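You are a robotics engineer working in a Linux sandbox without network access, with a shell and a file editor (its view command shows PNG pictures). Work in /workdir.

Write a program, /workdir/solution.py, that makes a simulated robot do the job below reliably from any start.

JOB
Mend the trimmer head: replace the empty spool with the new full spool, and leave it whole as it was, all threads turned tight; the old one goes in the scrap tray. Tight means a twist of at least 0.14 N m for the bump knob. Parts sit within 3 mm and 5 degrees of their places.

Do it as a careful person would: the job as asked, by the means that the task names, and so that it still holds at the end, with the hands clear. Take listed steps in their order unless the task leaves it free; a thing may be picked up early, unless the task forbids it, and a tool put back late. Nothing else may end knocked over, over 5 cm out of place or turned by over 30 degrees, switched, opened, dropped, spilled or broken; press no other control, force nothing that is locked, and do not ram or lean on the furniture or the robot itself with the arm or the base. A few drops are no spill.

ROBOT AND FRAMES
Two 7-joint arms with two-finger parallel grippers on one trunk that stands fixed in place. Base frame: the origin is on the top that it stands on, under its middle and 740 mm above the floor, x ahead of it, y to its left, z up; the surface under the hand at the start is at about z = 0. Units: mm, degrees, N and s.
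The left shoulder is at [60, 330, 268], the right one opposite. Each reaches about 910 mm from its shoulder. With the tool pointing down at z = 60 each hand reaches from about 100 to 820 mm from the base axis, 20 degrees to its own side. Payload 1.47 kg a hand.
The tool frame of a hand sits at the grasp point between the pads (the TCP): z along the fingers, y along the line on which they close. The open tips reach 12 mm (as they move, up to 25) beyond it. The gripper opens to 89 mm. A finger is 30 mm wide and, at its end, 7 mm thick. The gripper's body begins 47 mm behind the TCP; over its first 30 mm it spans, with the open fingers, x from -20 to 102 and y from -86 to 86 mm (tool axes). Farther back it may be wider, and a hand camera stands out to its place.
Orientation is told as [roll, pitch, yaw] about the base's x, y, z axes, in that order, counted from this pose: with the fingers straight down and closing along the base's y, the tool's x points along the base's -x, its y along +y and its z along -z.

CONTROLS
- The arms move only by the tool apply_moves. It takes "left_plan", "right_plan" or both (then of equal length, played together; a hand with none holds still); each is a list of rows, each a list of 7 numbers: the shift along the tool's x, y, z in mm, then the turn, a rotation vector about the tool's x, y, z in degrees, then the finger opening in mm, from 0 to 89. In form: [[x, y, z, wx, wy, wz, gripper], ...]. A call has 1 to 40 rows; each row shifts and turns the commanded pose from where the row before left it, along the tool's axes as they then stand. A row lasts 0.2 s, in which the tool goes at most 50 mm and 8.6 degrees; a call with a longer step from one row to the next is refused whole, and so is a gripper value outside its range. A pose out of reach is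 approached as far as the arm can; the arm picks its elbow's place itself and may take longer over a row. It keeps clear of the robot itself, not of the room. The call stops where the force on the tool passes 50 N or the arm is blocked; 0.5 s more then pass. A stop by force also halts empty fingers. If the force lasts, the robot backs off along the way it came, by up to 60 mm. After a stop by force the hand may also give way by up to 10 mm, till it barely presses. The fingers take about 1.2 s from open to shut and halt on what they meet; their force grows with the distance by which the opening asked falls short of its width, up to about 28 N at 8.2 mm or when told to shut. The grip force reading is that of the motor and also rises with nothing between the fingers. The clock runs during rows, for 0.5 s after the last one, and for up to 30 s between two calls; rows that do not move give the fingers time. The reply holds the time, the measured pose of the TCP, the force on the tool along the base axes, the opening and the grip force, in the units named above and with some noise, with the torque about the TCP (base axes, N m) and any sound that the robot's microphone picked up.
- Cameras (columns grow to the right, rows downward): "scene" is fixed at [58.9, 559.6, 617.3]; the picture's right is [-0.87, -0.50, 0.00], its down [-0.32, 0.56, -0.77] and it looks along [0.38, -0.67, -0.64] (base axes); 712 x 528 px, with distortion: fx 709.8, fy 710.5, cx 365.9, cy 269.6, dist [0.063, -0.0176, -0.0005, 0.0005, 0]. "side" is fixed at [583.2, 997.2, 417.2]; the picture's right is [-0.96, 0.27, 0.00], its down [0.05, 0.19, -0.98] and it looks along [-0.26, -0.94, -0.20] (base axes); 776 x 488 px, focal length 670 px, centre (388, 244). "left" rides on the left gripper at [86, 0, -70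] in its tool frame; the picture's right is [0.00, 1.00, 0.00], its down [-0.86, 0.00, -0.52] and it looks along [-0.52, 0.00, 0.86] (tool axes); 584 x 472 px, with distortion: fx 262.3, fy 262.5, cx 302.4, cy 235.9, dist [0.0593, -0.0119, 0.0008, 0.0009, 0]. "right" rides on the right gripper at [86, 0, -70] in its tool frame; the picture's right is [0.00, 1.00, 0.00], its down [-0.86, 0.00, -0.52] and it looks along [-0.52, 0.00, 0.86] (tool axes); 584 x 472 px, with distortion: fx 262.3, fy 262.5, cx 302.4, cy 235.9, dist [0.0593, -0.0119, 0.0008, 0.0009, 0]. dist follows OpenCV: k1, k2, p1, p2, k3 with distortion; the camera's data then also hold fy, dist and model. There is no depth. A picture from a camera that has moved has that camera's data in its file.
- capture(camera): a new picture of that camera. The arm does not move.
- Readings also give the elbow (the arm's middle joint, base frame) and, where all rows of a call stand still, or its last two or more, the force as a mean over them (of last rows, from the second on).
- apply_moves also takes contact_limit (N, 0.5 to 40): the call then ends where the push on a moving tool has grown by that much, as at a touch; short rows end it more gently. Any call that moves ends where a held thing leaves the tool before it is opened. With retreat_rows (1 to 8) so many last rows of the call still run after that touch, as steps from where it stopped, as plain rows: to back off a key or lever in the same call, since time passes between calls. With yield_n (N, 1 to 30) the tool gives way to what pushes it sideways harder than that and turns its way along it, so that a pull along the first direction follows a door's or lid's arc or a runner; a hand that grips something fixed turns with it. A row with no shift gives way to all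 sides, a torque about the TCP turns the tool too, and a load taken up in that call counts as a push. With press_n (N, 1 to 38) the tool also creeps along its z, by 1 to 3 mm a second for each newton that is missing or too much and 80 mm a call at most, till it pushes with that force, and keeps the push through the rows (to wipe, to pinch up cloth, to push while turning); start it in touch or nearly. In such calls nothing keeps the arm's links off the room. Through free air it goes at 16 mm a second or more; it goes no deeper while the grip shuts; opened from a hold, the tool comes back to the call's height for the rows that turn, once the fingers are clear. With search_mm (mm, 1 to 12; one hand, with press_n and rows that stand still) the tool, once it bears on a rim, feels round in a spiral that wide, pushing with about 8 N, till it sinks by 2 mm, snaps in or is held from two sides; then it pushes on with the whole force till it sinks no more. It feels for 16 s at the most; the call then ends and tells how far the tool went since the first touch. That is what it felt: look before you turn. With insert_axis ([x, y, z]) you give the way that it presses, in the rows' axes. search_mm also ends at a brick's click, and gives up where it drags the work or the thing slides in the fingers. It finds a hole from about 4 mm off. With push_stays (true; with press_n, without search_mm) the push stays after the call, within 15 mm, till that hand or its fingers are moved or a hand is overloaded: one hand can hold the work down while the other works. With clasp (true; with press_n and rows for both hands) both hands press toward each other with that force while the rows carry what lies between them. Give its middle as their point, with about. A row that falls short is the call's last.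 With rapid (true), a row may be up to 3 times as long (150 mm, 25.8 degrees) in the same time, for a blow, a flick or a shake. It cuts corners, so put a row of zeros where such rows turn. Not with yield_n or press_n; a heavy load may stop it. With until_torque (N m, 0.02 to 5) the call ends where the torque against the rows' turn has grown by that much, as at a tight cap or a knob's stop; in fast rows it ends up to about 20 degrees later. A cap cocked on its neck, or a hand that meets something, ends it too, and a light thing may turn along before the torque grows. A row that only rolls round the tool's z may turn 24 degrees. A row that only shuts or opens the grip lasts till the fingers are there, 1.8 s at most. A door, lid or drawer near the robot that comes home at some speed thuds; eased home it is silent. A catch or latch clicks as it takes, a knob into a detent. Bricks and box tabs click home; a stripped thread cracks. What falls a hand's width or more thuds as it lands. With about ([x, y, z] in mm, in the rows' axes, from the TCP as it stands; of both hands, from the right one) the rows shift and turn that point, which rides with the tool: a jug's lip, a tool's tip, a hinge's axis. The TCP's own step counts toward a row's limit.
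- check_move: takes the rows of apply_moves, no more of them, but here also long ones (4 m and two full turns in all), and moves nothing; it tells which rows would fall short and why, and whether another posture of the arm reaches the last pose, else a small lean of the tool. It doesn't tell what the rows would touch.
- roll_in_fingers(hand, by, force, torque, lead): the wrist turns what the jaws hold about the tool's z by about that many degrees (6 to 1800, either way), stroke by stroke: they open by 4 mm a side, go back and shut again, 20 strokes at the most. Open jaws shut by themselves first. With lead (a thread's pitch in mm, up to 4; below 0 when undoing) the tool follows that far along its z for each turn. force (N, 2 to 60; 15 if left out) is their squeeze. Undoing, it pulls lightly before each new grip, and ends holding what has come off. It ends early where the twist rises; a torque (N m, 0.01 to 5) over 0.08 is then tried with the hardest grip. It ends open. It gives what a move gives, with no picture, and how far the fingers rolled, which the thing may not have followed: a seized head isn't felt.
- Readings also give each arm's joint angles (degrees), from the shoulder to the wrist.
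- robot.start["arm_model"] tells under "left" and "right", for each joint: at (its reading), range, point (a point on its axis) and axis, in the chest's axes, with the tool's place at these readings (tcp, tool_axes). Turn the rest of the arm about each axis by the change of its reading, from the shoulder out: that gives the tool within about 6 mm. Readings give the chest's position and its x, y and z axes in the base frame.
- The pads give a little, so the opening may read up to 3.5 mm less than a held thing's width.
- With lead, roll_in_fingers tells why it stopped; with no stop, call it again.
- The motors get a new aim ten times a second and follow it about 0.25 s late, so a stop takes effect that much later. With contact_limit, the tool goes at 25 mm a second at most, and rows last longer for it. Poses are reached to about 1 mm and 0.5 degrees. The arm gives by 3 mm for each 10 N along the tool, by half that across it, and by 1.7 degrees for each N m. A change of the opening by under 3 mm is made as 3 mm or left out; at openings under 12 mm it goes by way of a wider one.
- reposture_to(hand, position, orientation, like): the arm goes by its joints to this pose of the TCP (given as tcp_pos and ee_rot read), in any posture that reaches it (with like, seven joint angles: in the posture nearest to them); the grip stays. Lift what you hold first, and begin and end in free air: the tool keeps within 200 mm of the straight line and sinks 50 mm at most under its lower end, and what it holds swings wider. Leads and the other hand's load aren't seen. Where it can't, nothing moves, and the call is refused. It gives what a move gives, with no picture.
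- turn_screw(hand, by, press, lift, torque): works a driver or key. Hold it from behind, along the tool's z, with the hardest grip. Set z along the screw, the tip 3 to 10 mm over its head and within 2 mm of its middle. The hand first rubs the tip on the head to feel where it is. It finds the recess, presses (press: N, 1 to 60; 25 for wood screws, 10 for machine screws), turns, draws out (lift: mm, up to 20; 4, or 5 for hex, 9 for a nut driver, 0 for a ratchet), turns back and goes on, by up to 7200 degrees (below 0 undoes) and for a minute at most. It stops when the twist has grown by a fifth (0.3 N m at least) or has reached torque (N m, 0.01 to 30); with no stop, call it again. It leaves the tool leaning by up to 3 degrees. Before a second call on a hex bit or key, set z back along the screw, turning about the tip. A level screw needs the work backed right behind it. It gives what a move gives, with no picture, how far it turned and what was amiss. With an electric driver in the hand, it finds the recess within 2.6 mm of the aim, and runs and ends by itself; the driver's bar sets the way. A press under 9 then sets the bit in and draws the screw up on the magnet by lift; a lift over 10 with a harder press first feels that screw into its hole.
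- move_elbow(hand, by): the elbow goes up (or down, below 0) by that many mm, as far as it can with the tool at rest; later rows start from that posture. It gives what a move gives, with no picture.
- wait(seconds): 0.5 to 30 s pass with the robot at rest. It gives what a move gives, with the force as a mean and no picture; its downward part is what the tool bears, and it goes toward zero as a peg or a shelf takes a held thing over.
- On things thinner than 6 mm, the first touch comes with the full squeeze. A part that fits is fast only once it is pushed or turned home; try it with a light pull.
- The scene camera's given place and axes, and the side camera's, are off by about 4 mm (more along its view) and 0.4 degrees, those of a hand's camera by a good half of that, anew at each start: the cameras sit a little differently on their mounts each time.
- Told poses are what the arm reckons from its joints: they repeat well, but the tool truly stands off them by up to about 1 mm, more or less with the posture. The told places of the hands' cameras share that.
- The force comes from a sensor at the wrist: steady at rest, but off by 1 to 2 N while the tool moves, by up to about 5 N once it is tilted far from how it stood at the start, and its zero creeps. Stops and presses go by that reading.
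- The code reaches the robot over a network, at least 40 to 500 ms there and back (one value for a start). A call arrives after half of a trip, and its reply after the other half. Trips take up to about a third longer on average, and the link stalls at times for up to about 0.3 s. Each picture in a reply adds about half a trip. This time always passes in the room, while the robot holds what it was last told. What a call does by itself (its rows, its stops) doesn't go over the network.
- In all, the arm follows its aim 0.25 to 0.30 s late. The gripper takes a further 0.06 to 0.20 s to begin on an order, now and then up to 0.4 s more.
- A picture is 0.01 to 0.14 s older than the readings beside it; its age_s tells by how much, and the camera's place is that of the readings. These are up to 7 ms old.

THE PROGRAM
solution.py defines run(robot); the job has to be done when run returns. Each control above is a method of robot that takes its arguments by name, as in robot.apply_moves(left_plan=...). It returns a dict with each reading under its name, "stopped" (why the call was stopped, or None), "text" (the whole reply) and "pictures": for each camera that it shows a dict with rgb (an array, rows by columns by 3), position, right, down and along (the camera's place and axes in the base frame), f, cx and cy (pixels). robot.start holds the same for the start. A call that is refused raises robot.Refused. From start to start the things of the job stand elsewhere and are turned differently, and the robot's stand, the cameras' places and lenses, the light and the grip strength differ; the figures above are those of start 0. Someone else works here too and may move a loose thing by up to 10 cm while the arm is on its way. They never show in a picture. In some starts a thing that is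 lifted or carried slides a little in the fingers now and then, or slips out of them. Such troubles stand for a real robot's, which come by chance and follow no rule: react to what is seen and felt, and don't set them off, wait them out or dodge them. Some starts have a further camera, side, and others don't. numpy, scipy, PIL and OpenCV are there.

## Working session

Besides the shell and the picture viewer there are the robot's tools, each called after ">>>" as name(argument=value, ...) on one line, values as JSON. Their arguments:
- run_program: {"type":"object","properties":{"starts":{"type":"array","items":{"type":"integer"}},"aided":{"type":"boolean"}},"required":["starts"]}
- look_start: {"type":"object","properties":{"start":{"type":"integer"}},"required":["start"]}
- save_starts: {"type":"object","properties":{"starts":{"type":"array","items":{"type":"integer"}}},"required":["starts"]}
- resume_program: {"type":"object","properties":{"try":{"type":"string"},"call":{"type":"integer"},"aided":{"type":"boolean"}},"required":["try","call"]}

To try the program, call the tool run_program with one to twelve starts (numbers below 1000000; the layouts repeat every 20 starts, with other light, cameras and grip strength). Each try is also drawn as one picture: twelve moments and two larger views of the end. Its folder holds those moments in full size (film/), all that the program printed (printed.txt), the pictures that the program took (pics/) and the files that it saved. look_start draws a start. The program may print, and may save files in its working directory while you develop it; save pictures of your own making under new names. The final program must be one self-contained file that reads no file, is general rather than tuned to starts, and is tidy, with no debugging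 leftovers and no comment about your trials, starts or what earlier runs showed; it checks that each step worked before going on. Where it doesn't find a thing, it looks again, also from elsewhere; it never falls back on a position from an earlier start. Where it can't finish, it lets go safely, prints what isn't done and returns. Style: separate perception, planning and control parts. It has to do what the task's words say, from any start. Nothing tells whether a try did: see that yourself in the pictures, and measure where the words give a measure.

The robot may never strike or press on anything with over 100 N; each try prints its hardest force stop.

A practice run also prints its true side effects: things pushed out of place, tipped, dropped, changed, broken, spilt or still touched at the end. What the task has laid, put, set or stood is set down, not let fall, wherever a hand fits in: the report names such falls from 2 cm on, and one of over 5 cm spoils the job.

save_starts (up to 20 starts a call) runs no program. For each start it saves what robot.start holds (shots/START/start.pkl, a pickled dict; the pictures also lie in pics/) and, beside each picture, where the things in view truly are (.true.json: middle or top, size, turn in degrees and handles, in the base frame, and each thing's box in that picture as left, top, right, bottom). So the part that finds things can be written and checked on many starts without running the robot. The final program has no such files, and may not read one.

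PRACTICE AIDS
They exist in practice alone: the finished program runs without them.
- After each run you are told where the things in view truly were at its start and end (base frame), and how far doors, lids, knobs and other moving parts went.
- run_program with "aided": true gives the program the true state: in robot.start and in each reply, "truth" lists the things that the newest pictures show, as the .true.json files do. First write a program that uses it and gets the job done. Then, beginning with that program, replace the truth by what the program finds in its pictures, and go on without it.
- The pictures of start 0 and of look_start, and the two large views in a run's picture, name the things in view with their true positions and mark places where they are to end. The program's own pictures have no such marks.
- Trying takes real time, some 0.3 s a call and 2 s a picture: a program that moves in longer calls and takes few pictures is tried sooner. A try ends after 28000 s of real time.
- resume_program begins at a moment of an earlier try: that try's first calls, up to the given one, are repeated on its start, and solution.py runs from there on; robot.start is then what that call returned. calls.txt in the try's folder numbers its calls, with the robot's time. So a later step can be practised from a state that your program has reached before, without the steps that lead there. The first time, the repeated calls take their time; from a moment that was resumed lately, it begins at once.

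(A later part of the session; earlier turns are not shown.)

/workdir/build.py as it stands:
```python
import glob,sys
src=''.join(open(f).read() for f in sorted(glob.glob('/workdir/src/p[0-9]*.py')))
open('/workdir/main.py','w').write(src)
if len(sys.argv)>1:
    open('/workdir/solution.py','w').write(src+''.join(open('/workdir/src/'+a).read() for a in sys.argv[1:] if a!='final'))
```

```bash
cd /workdir && sed -n 148,178p runs/044_start406/log.txt | cut -c1-200; echo; sed -n 178,186p runs/044_start415/log.txt | cut -c1-200;  sed -n 205,210p runs/044_start415/log.txt | cut -c1-200; echo;  sed -n 147,153p runs/044_start412/log.txt | cut -c1-200; python3 - <<'EOF'
from PIL import Image
import glob
fs=['runs/044_start406/pics/%s_right.png'%n for n in ('138','175','190','195','281','297')]
im=Image.new('RGB',(584*3,472*2))
for i,f in enumerate(fs): im.paste(Image.open(f),((i%3)*584,(i//3)*472))
im.save('v/c406.png')
EOF
```

```text
152 apply t225.5 r1 [258.3, -48.9, 96.7] [0.3, -0.1, 160.1] F[0.4, 0.3, 0.2] Tz0.0 w41.3 ey-199 q[-23, -48, 78, 148, 56, 61, 33]  
153 apply t227.3 r6 [257.6, -49.2, 108.8] [0.3, -0.1, 160.1] F[0.1, 0.2, -0.6] Tz-0.01 w41.3 ey-204 q[-22, -49, 75, 148, 54, 63, 34] {'contact_limit': 20} 
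154 apply t228.6 r5 [258.1, -49.4, 166.7] [-0.3, 0.2, 160.1] F[0.0, 0.1, 0.0] Tz-0.02 w17.9 ey-218 q[-18, -52, 64, 144, 48, 72, 36]  ['stopped in row 5 (right hand): the held thing left the tool; the 
155 apply t230.8 r1 [258.4, -49.4, 166.8] [-0.2, 0.2, 160.1] F[0.3, 0.0, -0.1] Tz-0.01 w60.2 ey-218 q[-18, -52, 64, 144, 48, 72, 36]  
156 check every row is in reach
157 apply t231.7 r1 [257.9, -49.9, 180.1] [-0.3, 0.2, 160.1] F[0.4, 0.1, 0.1] Tz-0.02 w60.2 ey-221 q[-18, -52, 62, 143, 46, 74, 36]  
158 apply t234.0 r8 [257.4, -49.5, 249.5] [-0.3, -0.1, 100.1] F[0.0, 0.2, 0.0] Tz-0.01 w60.2 ey-179 q[-27, -64, 56, 134, 48, 93, 90]  
159 captu pic10 
160 check every row is in reach
162 apply t236.5 r8 [258.8, -49.5, 250.0] [0.2, -0.4, 160.1] F[0.2, 0.0, 0.1] Tz-0.01 w60.2 ey-229 q[-17, -51, 54, 134, 39, 84, 38]  
163 captu pic11 
164 check every row is in reach
165 apply t238.9 r8 [258.7, -49.1, 250.2] [0.0, -0.3, -140.0] F[0.1, 0.1, 0.1] Tz-0.01 w60.2 ey-282 q[-3, -40, 47, 136, 29, 76, -12]  
166 captu pic12 
167 check every row is in reach
168 apply t245.4 r8 [259.2, -48.9, 180.0] [0.1, 0.0, 159.9] F[0.1, -0.1, 0.0] Tz0.0 w60.2 ey-230 q[-16, -48, 62, 143, 44, 72, 38]  
169 apply t248.1 r10 [258.4, -50.1, 132.7] [0.1, -0.1, 160.1] F[0.2, 0.2, 0.2] Tz0.0 w60.2 ey-221 q[-18, -46, 69, 147, 49, 64, 36] {'contact_limit': 5.0} 
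170 captu pic13 
171 apply t249.0 r1 [259.5, -48.8, 132.6] [0.1, 0.0, 160.1] F[0.1, 0.0, 0.1] Tz-0.01 w60.2 ey-220 q[-18, -46, 70, 147, 49, 64, 36]  
172 apply t249.8 r1 [259.4, -48.8, 132.7] [0.1, 0.0, 160.1] F[0.0, 0.0, 0.0] Tz-0.01 w60.2 ey-220 q[-18, -46, 70, 147, 49, 64, 36]  
173 apply t251.9 r7 [259.0, -49.5, 97.9] [0.1, -0.1, 160.1] F[0.1, 0.1, 0.0] Tz0.0 w60.2 ey-210 q[-22, -44, 77, 149, 53, 58, 35] {'contact_limit': 5.0} 
174 apply t253.8 r1 [259.0, -49.5, 98.0] [0.1, -0.1, 160.1] F[0.3, 0.0, 0.2] Tz0.0 w40.6 ey-210 q[-22, -44, 77, 149, 53, 58, 35]  
175 apply t255.7 r6 [259.1, -49.3, 110.1] [0.1, -0.1, 160.1] F[-0.2, -0.5, -0.1] Tz-0.01 w40.6 ey-214 q[-20, -45, 74, 148, 51, 60, 36] {'contact_limit': 20} 
176 apply t257.3 r5 [259.4, -49.8, 180.4] [0.1, -0.1, 160.0] F[0.2, 0.1, -0.3] Tz-0.01 w40.3 ey-228 q[-16, -49, 62, 143, 44, 72, 38]  
177 check every row is in reach
178 repos t258.5 r0 [259.0, -49.7, 179.9] [0.2, -0.1, 160.0] F[0.2, 0.0, -0.4] Tz-0.01 w40.3 ey-179 q[-25, -63, 65, 141, 54, 84, 29]  
179 apply t259.9 r4 [289.7, -147.7, 180.5] [0.1, 0.0, 139.9] F[0.0, 0.1, -0.4] Tz-0.01 w40.3 ey-163 q[-31, -65, 57, 150, 50, 84, 34]  
180 apply t261.4 r4 [320.3, -245.4, 180.0] [0.1, -0.1, 120.0] F[0.1, 0.2, -0.5] Tz-0.01 w40.3 ey-127 q[-44, -64, 52, 154, 46, 81, 36]  
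181 captu pic14 
182 apply t266.3 r20 [319.5, -245.1, 79.6] [0.1, 0.0, 120.1] F[0.2, -0.1, -0.1] Tz0.0 w40.3 ey-125 q[-46, -57, 71, 162, 62, 64, 33] {'contact_limit': 5.0} 
183 apply t267.8 r10 [319.9, -244.6, 76.4] [0.1, 0.0, 120.1] F[0.0, 0.1, 0.6] Tz-0.01 w40.3 ey-125 q[-46, -57, 72, 162, 62, 64, 33] {'contact_limit': 3.5} ["stopped in row 5 (right hand): the force on

180 apply t282.0 r1 [251.3, 88.9, 53.8] [-0.1, 0.1, 159.9] F[-0.2, -0.4, 0.7] Tz0.02 w40.7 ey-134 q[-43, -50, 104, 126, 60, 58, 45]  
181 apply t284.2 r7 [251.0, 89.0, 65.7] [-0.1, 0.1, 159.9] F[0.3, -0.2, -0.7] Tz0.02 w40.5 ey-139 q[-42, -49, 102, 126, 59, 59, 46] {'contact_limit': 20} 
182 apply t285.6 r8 [251.7, 88.9, 122.9] [-0.1, 0.1, 159.9] F[0.3, -0.6, 0.0] Tz0.01 w0.0 ey-160 q[-37, -46, 93, 124, 52, 65, 49]  ['stopped in row 5 (right hand): the held thing left the tool; the co
183 apply t287.3 r1 [251.5, 89.0, 122.8] [-0.1, 0.1, 160.0] F[0.2, 0.0, 0.2] Tz0.02 w59.6 ey-160 q[-37, -46, 93, 124, 52, 65, 49]  
184 check every row is in reach
185 apply t288.6 r2 [251.7, 88.6, 179.9] [-0.2, 0.1, 159.9] F[0.1, -0.1, 0.1] Tz0.0 w59.6 ey-177 q[-33, -44, 85, 120, 46, 71, 51]  
186 repos t289.7 r0 [252.0, 88.4, 180.2] [-0.1, 0.2, 159.9] F[0.1, -0.3, 0.3] Tz0.01 w59.6 ey-159 q[-35, -51, 82, 120, 53, 77, 47]  
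188 apply t292.2 r8 [250.9, 89.7, 250.1] [-0.1, 0.0, 99.8] F[0.3, -0.2, 0.1] Tz0.01 w59.6 ey-158 q[-36, -53, 74, 112, 50, 88, 108]  
189 captu pic14 
210 check every row is in reach
211 apply t322.8 r2 [250.3, 89.5, 179.8] [-0.3, 0.1, 160.1] F[-0.1, -0.3, 0.2] Tz0.01 w59.6 ey-180 q[-33, -42, 85, 121, 45, 71, 52]  
212 repos t323.9 r0 [250.6, 89.6, 180.2] [-0.2, 0.1, 160.1] F[0.2, 0.0, 0.0] Tz0.02 w59.6 ey-161 q[-34, -51, 83, 120, 52, 76, 48]  
214 apply t326.4 r8 [250.3, 90.5, 249.4] [-0.2, 0.1, 99.9] F[0.1, 0.3, 0.1] Tz0.02 w59.6 ey-155 q[-36, -54, 74, 112, 51, 89, 107]  
215 captu pic18 
216 check every row is in reach

149 apply t228.7 r6 [258.2, -99.8, 109.1] [0.0, -0.1, 160.0] F[-0.1, -0.4, -0.4] Tz0.0 w41.2 ey-214 q[-18, -53, 68, 155, 55, 65, 27] {'contact_limit': 20} 
150 apply t230.2 r5 [257.5, -100.1, 172.9] [-0.3, 0.1, 160.0] F[0.0, -0.7, 0.2] Tz-0.01 w18.0 ey-225 q[-16, -57, 57, 150, 47, 76, 29]  ['stopped in row 5 (right hand): the held thing left the tool; th
151 apply t232.0 r1 [257.6, -100.0, 172.8] [-0.2, 0.0, 160.0] F[-0.1, -0.6, 0.1] Tz0.0 w59.5 ey-224 q[-16, -57, 57, 150, 46, 76, 29]  
152 check every row is in reach
153 apply t233.1 r1 [257.7, -99.9, 179.7] [-0.2, 0.0, 160.0] F[0.0, -0.5, 0.2] Tz0.0 w59.5 ey-225 q[-16, -57, 56, 150, 46, 77, 30]  
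154 apply t235.4 r8 [257.1, -100.7, 250.4] [0.0, 0.1, 99.9] F[0.0, -0.5, 0.2] Tz0.0 w59.5 ey-175 q[-28, -68, 50, 140, 46, 96, 83]  
155 captu pic10 
```

View /workdir/v/c406.png

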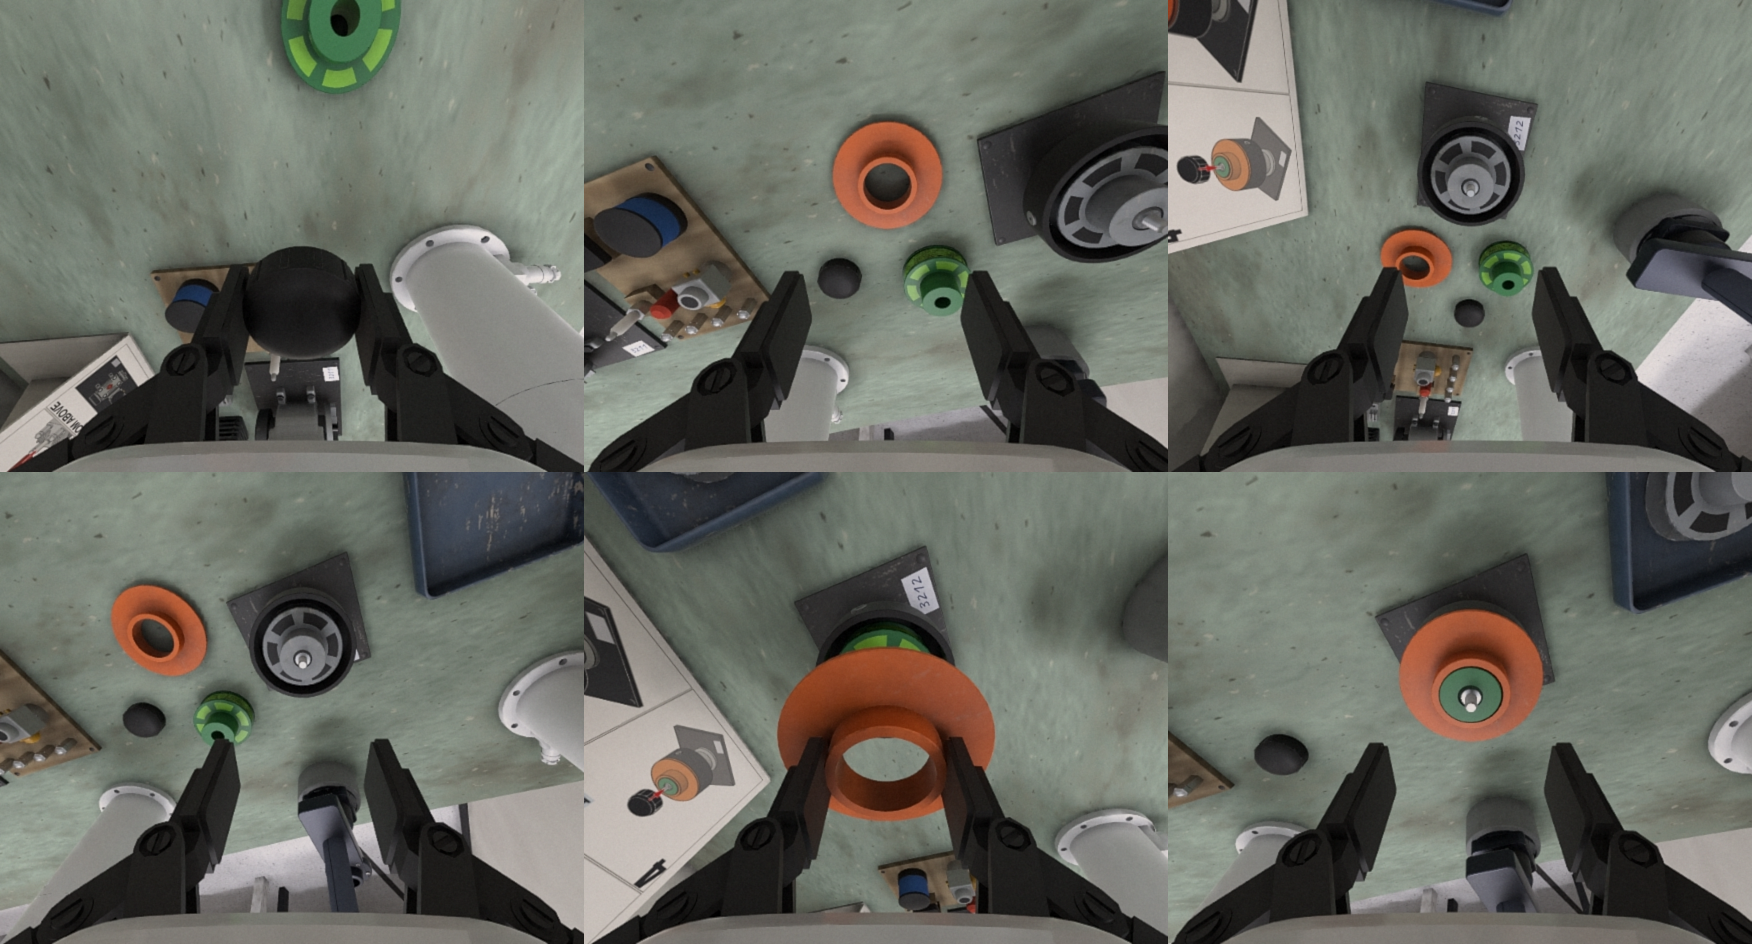

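```bash
cd /workdir && python3 build.py final && python3 lint.py && python3 -c "import solution" && awk 'length>120' solution.py | wc -l && grep -n "#" solution.py | grep -v "# ====" | cut -c1-170 && cp solution.py sol_final_a.py && md5sum solution.py
```

```text
unused globals []
1361 lines
0
18:# The parts and the hand
29:    profile: tuple      # outline as (radius, height) from the bottom up
30:    bore: float         # radius of the hole in its top face, 0 for none
31:    seat: float         # height of its underside in the assembled head
32:    grip: float         # height of the grasp point while the fingers hold it
33:    width: float        # finger opening while they hold it
48:COVER_DISC = Part("cover disc", "orange", COVER.profile[2:4], 0, COVER.seat, 0, 0)      # its flat, wide ring alone
53:THREAD_START = 104.0        # underside of the knob where its thread first bears on the stud
58:ROBOT_FEET = (((0, 0), 62), ((60, 330), 70), ((60, -330), 70))      # middle and radius
112:# Perception
118:TALL = 400.0                # height assumed for whatever is neither bare table nor a known thing
119:CERTAIN = 0.5               # score from which a fit counts as the part
257:    points: np.ndarray      # in the part's frame
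258:    normals: np.ndarray     # in the picture
260:    expected: int           # how many points should have shown an edge
300:    outline: float      # share of the outline that lies on an edge
301:    fill: float         # share of the silhouette that has the part's colour
302:    seen: float         # share of the silhouette that the hand doesn't hide
504:# Planning
510:ASKEW = 6.0                 # angle from which a part counts as tilted, on the table or in the hand
512:NEAREST_REACH = 235.0       # the arm can't fold closer than this to its shoulder
513:ELBOW_BULK = 140.0          # room that the elbow needs beside its told point
682:LEFT_JOINTS = np.array([57.0, -37.0, -49.0, 95.0, -29.0, 109.0, -106.0])    # the shoulder's slim side faces the work
739:# Control: the hand
745:LEG = 150.0                 # the longest way that the hand goes in one call
762:        self.asked = WIDE           # the opening last asked for
763:        self.sent = None            # the aim last sent to, while that is where the hand should be
765:        self.sounds = ""            # what was heard since the fingers last took a part
855:            if "left the tool" not in stop:     # that is also told of a thing that was only pressed on
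921:# Control: the job
926:TRAVEL = 180.0              # height of the grasp point at which a held part clears the head
927:ALOFT = 250.0               # height for a wider look
928:APPROACH = 35.0             # the last stretch of the way to a grip, which is gone by feel
929:STROKE = (70.0, 250.0)      # the yaws between which the hand turns the knob
930:KNOB_GRIP = 123.5           # the fingers hold the knob here and stay above the cover's collar
931:TIGHT = 0.32                # more than the thread's friction, so the knob is on its seat
941:        self.fallen = set()         # parts that may lie anyhow near their last place
942:        self.hold = None            # pose of the carried part in the hand
943:        self.thread_turns = None    # how many turns took the knob off
944:        self.turned = dict.fromkeys((KNOB, COVER, EMPTY_SPOOL, FULL_SPOOL), 0.0)    # by the hand, about the vertical
946:    # ---- going and looking ----
1051:    # ---- taking and putting ----
1209:    # ---- the cover's snap and the knob's thread ----
1242:        hand.still(3, yield_n=1)        # sheds the sideways load, whose changes would end the pull
1323:    # ---- the steps ----
27ea24d482f8b8fb2b29b40591808544  solution.py
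```

>>> run_program(starts=[500,501,502,503,504,505,506,507,508,509,510,511])

```text
start 500: the program ran to its end; ended at 537 s after 333 calls; force stops 0; side effects: none; picture: runs/045_start500/film.png
truly, at the start (base frame, mm): full spool middle [361.0, 102.0, 26.0], turned -158.0 degrees; spool cover middle [308.0, -100.0, 81.0], turned -90.0 degrees; bump knob middle [308.0, -100.0, 108.0], turned -90.0 degrees; scrap top [368.0, -300.0, 4.0], turned -90.0 degrees; trimmer head leaflet middle [604.0, -84.0, 133.0], turned -88.0 degrees; carburetor middle [322.0, 279.0, 32.0], turned -90.0 degrees; air filter pod middle [404.0, 285.0, 28.0], turned -90.0 degrees; cap nut middle [272.0, 271.0, 20.0], turned -90.0 degrees; scrap tray middle [368.0, -300.0, 16.0], turned -90.0 degrees; plug cap middle [320.0, 327.0, 30.0], turned -90.0 degrees; cap nut middle [272.0, 307.0, 20.0], turned -90.0 degrees; reed block middle [404.0, 367.0, 28.0], turned -90.0 degrees; small spark plug middle [320.0, 371.0, 39.0], turned -90.0 degrees; cap nut middle [272.0, 343.0, 20.0], turned -90.0 degrees
truly, at the end (base frame, mm): full spool middle [309.0, -100.0, 70.0], turned -112.0 degrees; spool cover middle [308.0, -100.0, 81.0], turned -90.0 degrees; bump knob middle [308.0, -100.0, 108.0], turned 85.0 degrees; empty spool middle [368.0, -292.0, 30.0], turned -130.0 degrees; scrap top [368.0, -300.0, 4.0], turned -90.0 degrees; trimmer head leaflet middle [604.0, -84.0, 133.0], turned -88.0 degrees; scrap tray middle [368.0, -300.0, 16.0], turned -90.0 degrees; engine leaflet middle [616.0, 560.0, 133.0], turned -90.0 degrees; small spark plug middle [320.0, 371.0, 39.0], turned -90.0 degrees; reed block middle [404.0, 367.0, 28.0], turned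 -90.0 degrees; finned head middle [443.0, 485.0, 12.0], turned 0.0 degrees
The spool is changed and the knob is tight.

start 501: the program ran to its end; ended at 526 s after 335 calls; force stops 0; side effects: none; picture: runs/045_start501/film.png
truly, at the start (base frame, mm): full spool middle [210.0, 136.0, 26.0], turned -15.0 degrees; spool cover middle [258.0, -50.0, 81.0], turned -90.0 degrees; bump knob middle [258.0, -50.0, 108.0], turned -90.0 degrees; scrap top [318.0, -250.0, 4.0], turned -90.0 degrees; trimmer head leaflet middle [538.0, -92.0, 133.0], turned -81.0 degrees; air filter pod middle [354.0, 335.0, 28.0], turned -90.0 degrees; carburetor middle [272.0, 329.0, 32.0], turned -90.0 degrees; scrap tray middle [318.0, -250.0, 16.0], turned -90.0 degrees; plug cap middle [270.0, 377.0, 30.0], turned -90.0 degrees; reed block middle [354.0, 417.0, 28.0], turned -90.0 degrees
truly, at the end (base frame, mm): full spool middle [258.0, -50.0, 70.0], turned -11.0 degrees; spool cover middle [258.0, -50.0, 81.0], turned -91.0 degrees; bump knob middle [258.0, -50.0, 108.0], turned 84.0 degrees; empty spool middle [323.0, -248.0, 30.0], turned -130.0 degrees; scrap top [318.0, -250.0, 4.0], turned -90.0 degrees; trimmer head leaflet middle [538.0, -92.0, 133.0], turned -81.0 degrees; scrap tray middle [318.0, -250.0, 16.0], turned -90.0 degrees; engine leaflet middle [567.0, 610.0, 133.0], turned -90.0 degrees; reed block middle [354.0, 417.0, 28.0], turned -90.0 degrees; small spark plug middle [270.0, 421.0, 39.0], turned -90.0 degrees; finned head middle [393.0, 535.0, 12.0], turned 0.0 degrees
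The spool is changed and the knob is tight.

start 502: the program ran to its end; ended at 507 s after 342 calls; force stops 0; side effects: none; picture: runs/045_start502/film.png
truly, at the start (base frame, mm): full spool middle [169.0, 30.0, 26.0], turned 129.0 degrees; spool cover middle [208.0, -150.0, 81.0], turned -90.0 degrees; bump knob middle [208.0, -150.0, 108.0], turned -90.0 degrees; scrap top [268.0, -350.0, 4.0], turned -90.0 degrees; trimmer head leaflet middle [412.0, -28.0, 133.0], turned -85.0 degrees; scrap tray middle [268.0, -350.0, 16.0], turned -90.0 degrees; air filter pod middle [304.0, 235.0, 28.0], turned -90.0 degrees; carburetor middle [222.0, 229.0, 32.0], turned -90.0 degrees; cap nut middle [172.0, 221.0, 20.0], turned -90.0 degrees
truly, at the end (base frame, mm): full spool middle [208.0, -150.0, 70.0], turned 129.0 degrees; spool cover middle [208.0, -150.0, 81.0], turned -91.0 degrees; bump knob middle [208.0, -150.0, 108.0], turned 84.0 degrees; empty spool middle [285.0, -343.0, 30.0], turned -130.0 degrees; scrap top [268.0, -350.0, 4.0], turned -90.0 degrees; trimmer head leaflet middle [412.0, -28.0, 133.0], turned -85.0 degrees; scrap tray middle [268.0, -350.0, 16.0], turned -90.0 degrees; engine leaflet middle [517.0, 510.0, 133.0], turned -90.0 degrees; finned head middle [343.0, 435.0, 12.0], turned 0.0 degrees
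The spool is changed and the knob is tight.

start 503: the program ran to its end; ended at 636 s after 341 calls; force stops 0; side effects: none; picture: runs/045_start503/film.png
truly, at the start (base frame, mm): full spool middle [179.0, 184.0, 26.0], turned 63.0 degrees; spool cover middle [258.0, -50.0, 81.0], turned -90.0 degrees; bump knob middle [258.0, -50.0, 108.0], turned -90.0 degrees; scrap top [318.0, -250.0, 4.0], turned -90.0 degrees; trimmer head leaflet middle [516.0, -128.0, 133.0], turned -88.0 degrees; scrap tray middle [318.0, -250.0, 16.0], turned -90.0 degrees; air filter pod middle [354.0, 335.0, 28.0], turned -90.0 degrees; carburetor middle [272.0, 329.0, 32.0], turned -90.0 degrees; cap nut middle [222.0, 321.0, 20.0], turned -90.0 degrees; plug cap middle [270.0, 377.0, 30.0], turned -90.0 degrees
truly, at the end (base frame, mm): full spool middle [258.0, -50.0, 70.0], turned 63.0 degrees; spool cover middle [258.0, -50.0, 81.0], turned -92.0 degrees; bump knob middle [258.0, -50.0, 108.0], turned 124.0 degrees; empty spool middle [319.0, -245.0, 30.0], turned -133.0 degrees; scrap top [318.0, -250.0, 4.0], turned -90.0 degrees; trimmer head leaflet middle [516.0, -128.0, 133.0], turned -88.0 degrees; scrap tray middle [318.0, -250.0, 16.0], turned -90.0 degrees; engine leaflet middle [567.0, 610.0, 133.0], turned -90.0 degrees; reed block middle [354.0, 417.0, 28.0], turned -90.0 degrees; small spark plug middle [270.0, 421.0, 39.0], turned -90.0 degrees; finned head middle [393.0, 535.0, 12.0], turned 0.0 degrees
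The spool is changed and the knob is tight.

start 504: the program ran to its end; ended at 607 s after 343 calls; force stops 0; side effects: none; picture: runs/045_start504/film.png
truly, at the start (base frame, mm): full spool middle [294.0, 171.0, 26.0], turned 153.0 degrees; spool cover middle [208.0, -50.0, 81.0], turned -90.0 degrees; bump knob middle [208.0, -50.0, 108.0], turned -90.0 degrees; scrap top [268.0, -250.0, 4.0], turned -90.0 degrees; trimmer head leaflet middle [482.0, -124.0, 133.0], turned -87.0 degrees; scrap tray middle [268.0, -250.0, 16.0], turned -90.0 degrees
truly, at the end (base frame, mm): full spool middle [208.0, -49.0, 70.0], turned 153.0 degrees; spool cover middle [208.0, -50.0, 81.0], turned -90.0 degrees; bump knob middle [208.0, -50.0, 108.0], turned 144.0 degrees; empty spool middle [276.0, -240.0, 30.0], turned -130.0 degrees; scrap top [268.0, -250.0, 4.0], turned -90.0 degrees; trimmer head leaflet middle [482.0, -124.0, 133.0], turned -87.0 degrees; scrap tray middle [268.0, -250.0, 16.0], turned -90.0 degrees; engine leaflet middle [516.0, 610.0, 133.0], turned -90.0 degrees; reed block middle [304.0, 417.0, 28.0], turned -90.0 degrees; finned head middle [343.0, 535.0, 12.0], turned 0.0 degrees
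The spool is changed and the knob is tight.

start 505: the program ran to its end; ended at 567 s after 329 calls; force stops 0; side effects: none; picture: runs/045_start505/film.png
truly, at the start (base frame, mm): full spool middle [353.0, 66.0, 26.0], turned -46.0 degrees; spool cover middle [308.0, -100.0, 81.0], turned -90.0 degrees; bump knob middle [308.0, -100.0, 108.0], turned -90.0 degrees; scrap top [368.0, -300.0, 4.0], turned -90.0 degrees; scrap tray middle [368.0, -300.0, 16.0], turned -90.0 degrees; trimmer head leaflet middle [586.0, -49.0, 133.0], turned -96.0 degrees; carburetor middle [322.0, 279.0, 32.0], turned -90.0 degrees; air filter pod middle [404.0, 285.0, 28.0], turned -90.0 degrees; cap nut middle [272.0, 271.0, 20.0], turned -90.0 degrees; plug cap middle [320.0, 327.0, 30.0], turned -90.0 degrees; cap nut middle [272.0, 307.0, 20.0], turned -90.0 degrees; reed block middle [404.0, 367.0, 28.0], turned -90.0 degrees; small spark plug middle [320.0, 371.0, 39.0], turned -90.0 degrees
truly, at the end (base frame, mm): full spool middle [309.0, -100.0, 70.0], turned -46.0 degrees; spool cover middle [308.0, -100.0, 81.0], turned -91.0 degrees; bump knob middle [308.0, -100.0, 108.0], turned 11.0 degrees; empty spool middle [371.0, -296.0, 30.0], turned -130.0 degrees; scrap top [368.0, -300.0, 4.0], turned -90.0 degrees; trimmer head leaflet middle [586.0, -49.0, 133.0], turned -96.0 degrees; scrap tray middle [368.0, -300.0, 16.0], turned -90.0 degrees; engine leaflet middle [616.0, 560.0, 133.0], turned -90.0 degrees; small spark plug middle [320.0, 371.0, 39.0], turned -90.0 degrees; reed block middle [404.0, 367.0, 28.0], turned -90.0 degrees; finned head middle [443.0, 485.0, 12.0], turned 0.0 degrees
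The spool is changed and the knob is tight.

start 506: the program ran to its end; ended at 501 s after 331 calls; force stops 0; side effects: none; picture: runs/045_start506/film.png
truly, at the start (base frame, mm): full spool middle [182.0, 94.0, 26.0], turned -142.0 degrees; spool cover middle [258.0, -50.0, 81.0], turned -90.0 degrees; bump knob middle [258.0, -50.0, 108.0], turned -90.0 degrees; scrap top [318.0, -250.0, 4.0], turned -90.0 degrees; trimmer head leaflet middle [540.0, -156.0, 133.0], turned -94.0 degrees; scrap tray middle [318.0, -250.0, 16.0], turned -90.0 degrees; air filter pod middle [354.0, 335.0, 28.0], turned -90.0 degrees; carburetor middle [272.0, 329.0, 32.0], turned -90.0 degrees; cap nut middle [222.0, 321.0, 20.0], turned -90.0 degrees
truly, at the end (base frame, mm): full spool middle [258.0, -49.0, 70.0], turned -142.0 degrees; spool cover middle [258.0, -50.0, 81.0], turned -90.0 degrees; bump knob middle [258.0, -50.0, 108.0], turned 39.0 degrees; empty spool middle [322.0, -248.0, 30.0], turned -130.0 degrees; scrap top [318.0, -250.0, 4.0], turned -90.0 degrees; trimmer head leaflet middle [540.0, -156.0, 133.0], turned -94.0 degrees; scrap tray middle [318.0, -250.0, 16.0], turned -90.0 degrees; engine leaflet middle [566.0, 610.0, 133.0], turned -90.0 degrees; reed block middle [354.0, 417.0, 28.0], turned -90.0 degrees; small spark plug middle [270.0, 421.0, 39.0], turned -90.0 degrees; plug cap middle [270.0, 377.0, 30.0], turned -90.0 degrees
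The spool is changed and the knob is tight.

start 507: the program ran to its end; ended at 479 s after 318 calls; force stops 0; side effects: none; picture: runs/045_start507/film.png
truly, at the start (base frame, mm): full spool middle [291.0, 81.0, 26.0], turned 169.0 degrees; spool cover middle [308.0, -150.0, 81.0], turned -90.0 degrees; bump knob middle [308.0, -150.0, 108.0], turned -90.0 degrees; scrap top [368.0, -350.0, 4.0], turned -90.0 degrees; scrap tray middle [368.0, -350.0, 16.0], turned -90.0 degrees; trimmer head leaflet middle [609.0, -234.0, 133.0], turned -95.0 degrees; air filter pod middle [404.0, 235.0, 28.0], turned -90.0 degrees; carburetor middle [322.0, 229.0, 32.0], turned -90.0 degrees; cap nut middle [272.0, 221.0, 20.0], turned -90.0 degrees; plug cap middle [320.0, 277.0, 30.0], turned -90.0 degrees
truly, at the end (base frame, mm): full spool middle [309.0, -150.0, 70.0], turned 169.0 degrees; spool cover middle [308.0, -150.0, 81.0], turned -90.0 degrees; bump knob middle [308.0, -150.0, 108.0], turned -171.0 degrees; empty spool middle [367.0, -344.0, 30.0], turned -130.0 degrees; scrap top [368.0, -350.0, 4.0], turned -90.0 degrees; scrap tray middle [368.0, -350.0, 16.0], turned -90.0 degrees; trimmer head leaflet middle [609.0, -234.0, 133.0], turned -95.0 degrees; engine leaflet middle [617.0, 510.0, 133.0], turned -90.0 degrees; cylinder barrel middle [443.0, 575.0, 27.0], turned 180.0 degrees; finned head middle [443.0, 435.0, 12.0], turned 0.0 degrees
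The spool is changed and the knob is tight.

start 508: the program ran to its end; ended at 490 s after 334 calls; force stops 0; side effects: none; picture: runs/045_start508/film.png
truly, at the start (base frame, mm): full spool middle [293.0, 113.0, 26.0], turned -43.0 degrees; spool cover middle [258.0, -50.0, 81.0], turned -90.0 degrees; bump knob middle [258.0, -50.0, 108.0], turned -90.0 degrees; scrap top [318.0, -250.0, 4.0], turned -90.0 degrees; trimmer head leaflet middle [536.0, -160.0, 133.0], turned -84.0 degrees; scrap tray middle [318.0, -250.0, 16.0], turned -90.0 degrees; air filter pod middle [354.0, 335.0, 28.0], turned -90.0 degrees
truly, at the end (base frame, mm): full spool middle [258.0, -50.0, 70.0], turned -43.0 degrees; spool cover middle [258.0, -50.0, 81.0], turned -90.0 degrees; bump knob middle [258.0, -50.0, 108.0], turned 107.0 degrees; empty spool middle [321.0, -244.0, 30.0], turned -130.0 degrees; scrap top [318.0, -250.0, 4.0], turned -90.0 degrees; trimmer head leaflet middle [536.0, -160.0, 133.0], turned -84.0 degrees; scrap tray middle [318.0, -250.0, 16.0], turned -90.0 degrees; engine leaflet middle [566.0, 610.0, 133.0], turned -90.0 degrees; reed block middle [354.0, 417.0, 28.0], turned -90.0 degrees; small spark plug middle [270.0, 421.0, 39.0], turned -90.0 degrees; finned head middle [393.0, 535.0, 12.0], turned 0.0 degrees; plug cap middle [270.0, 377.0, 30.0], turned -90.0 degrees
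The spool is changed and the knob is tight.

start 509: the program ran to its end; ended at 526 s after 331 calls; force stops 0; side effects: none; picture: runs/045_start509/film.png
truly, at the start (base frame, mm): full spool middle [166.0, 28.0, 26.0], turned 117.0 degrees; spool cover middle [308.0, -50.0, 81.0], turned -90.0 degrees; bump knob middle [308.0, -50.0, 108.0], turned -90.0 degrees; scrap top [368.0, -250.0, 4.0], turned -90.0 degrees; scrap tray middle [368.0, -250.0, 16.0], turned -90.0 degrees; trimmer head leaflet middle [566.0, -142.0, 133.0], turned -86.0 degrees
truly, at the end (base frame, mm): full spool middle [308.0, -50.0, 70.0], turned 117.0 degrees; spool cover middle [308.0, -50.0, 81.0], turned -90.0 degrees; bump knob middle [308.0, -50.0, 108.0], turned 64.0 degrees; empty spool middle [368.0, -245.0, 30.0], turned -130.0 degrees; scrap top [368.0, -250.0, 4.0], turned -90.0 degrees; trimmer head leaflet middle [566.0, -142.0, 133.0], turned -86.0 degrees; scrap tray middle [368.0, -250.0, 16.0], turned -90.0 degrees; small spark plug middle [320.0, 421.0, 39.0], turned -90.0 degrees; reed block middle [404.0, 417.0, 28.0], turned -90.0 degrees; plug cap middle [320.0, 377.0, 30.0], turned -90.0 degrees; engine leaflet middle [616.0, 610.0, 133.0], turned -90.0 degrees; finned head middle [443.0, 535.0, 12.0], turned 0.0 degrees; air filter pod middle [404.0, 335.0, 28.0], turned -90.0 degrees; cap nut middle [272.0, 429.0, 20.0], turned -90.0 degrees
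The spool is changed and the knob is tight.

start 510: the program ran to its end; ended at 481 s after 318 calls; force stops 0; side effects: none; picture: runs/045_start510/film.png
truly, at the start (base frame, mm): full spool middle [272.0, 94.0, 26.0], turned 152.0 degrees; spool cover middle [308.0, -50.0, 81.0], turned -90.0 degrees; bump knob middle [308.0, -50.0, 108.0], turned -90.0 degrees; scrap top [368.0, -250.0, 4.0], turned -90.0 degrees; scrap tray middle [368.0, -250.0, 16.0], turned -90.0 degrees; trimmer head leaflet middle [603.0, -101.0, 133.0], turned -84.0 degrees; carburetor middle [322.0, 329.0, 32.0], turned -90.0 degrees; air filter pod middle [404.0, 335.0, 28.0], turned -90.0 degrees; cap nut middle [272.0, 321.0, 20.0], turned -90.0 degrees; plug cap middle [320.0, 377.0, 30.0], turned -90.0 degrees; cap nut middle [272.0, 357.0, 20.0], turned -90.0 degrees; reed block middle [404.0, 417.0, 28.0], turned -90.0 degrees; cap nut middle [272.0, 393.0, 20.0], turned -90.0 degrees; small spark plug middle [320.0, 421.0, 39.0], turned -90.0 degrees
truly, at the end (base frame, mm): full spool middle [308.0, -50.0, 70.0], turned 152.0 degrees; spool cover middle [308.0, -50.0, 81.0], turned -91.0 degrees; bump knob middle [308.0, -50.0, 108.0], turned 174.0 degrees; empty spool middle [368.0, -246.0, 30.0], turned -130.0 degrees; scrap top [368.0, -250.0, 4.0], turned -90.0 degrees; trimmer head leaflet middle [603.0, -101.0, 133.0], turned -84.0 degrees; scrap tray middle [368.0, -250.0, 16.0], turned -90.0 degrees; small spark plug middle [320.0, 421.0, 39.0], turned -90.0 degrees; reed block middle [404.0, 417.0, 28.0], turned -90.0 degrees; plug cap middle [320.0, 377.0, 30.0], turned -90.0 degrees; engine leaflet middle [617.0, 610.0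, 133.0], turned -90.0 degrees; finned head middle [443.0, 535.0, 12.0], turned 0.0 degrees; air filter pod middle [404.0, 335.0, 28.0], turned -90.0 degrees; cap nut middle [272.0, 429.0, 20.0], turned -90.0 degrees
The spool is changed and the knob is tight.

start 511: the program ran to its end; ended at 479 s after 331 calls; force stops 0; side effects: none; picture: runs/045_start511/film.png
truly, at the start (base frame, mm): full spool middle [207.0, 102.0, 26.0], turned -137.0 degrees; spool cover middle [308.0, -100.0, 81.0], turned -90.0 degrees; bump knob middle [308.0, -100.0, 108.0], turned -90.0 degrees; scrap top [368.0, -300.0, 4.0], turned -90.0 degrees; trimmer head leaflet middle [587.0, -129.0, 133.0], turned -100.0 degrees; scrap tray middle [368.0, -300.0, 16.0], turned -90.0 degrees
truly, at the end (base frame, mm): full spool middle [309.0, -100.0, 70.0], turned -137.0 degrees; spool cover middle [308.0, -100.0, 81.0], turned -93.0 degrees; bump knob middle [308.0, -100.0, 108.0], turned -6.0 degrees; empty spool middle [370.0, -295.0, 30.0], turned -130.0 degrees; scrap top [368.0, -300.0, 4.0], turned -90.0 degrees; trimmer head leaflet middle [587.0, -129.0, 133.0], turned -100.0 degrees; scrap tray middle [368.0, -300.0, 16.0], turned -90.0 degrees; engine leaflet middle [617.0, 560.0, 133.0], turned -90.0 degrees; small spark plug middle [320.0, 371.0, 39.0], turned -90.0 degrees; reed block middle [404.0, 367.0, 28.0], turned -90.0 degrees; finned head middle [443.0, 485.0, 12.0], turned 0.0 degrees; cylinder barrel middle [443.0, 625.0, 27.0], turned 180.0 degrees
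The spool is changed and the knob is tight.
```

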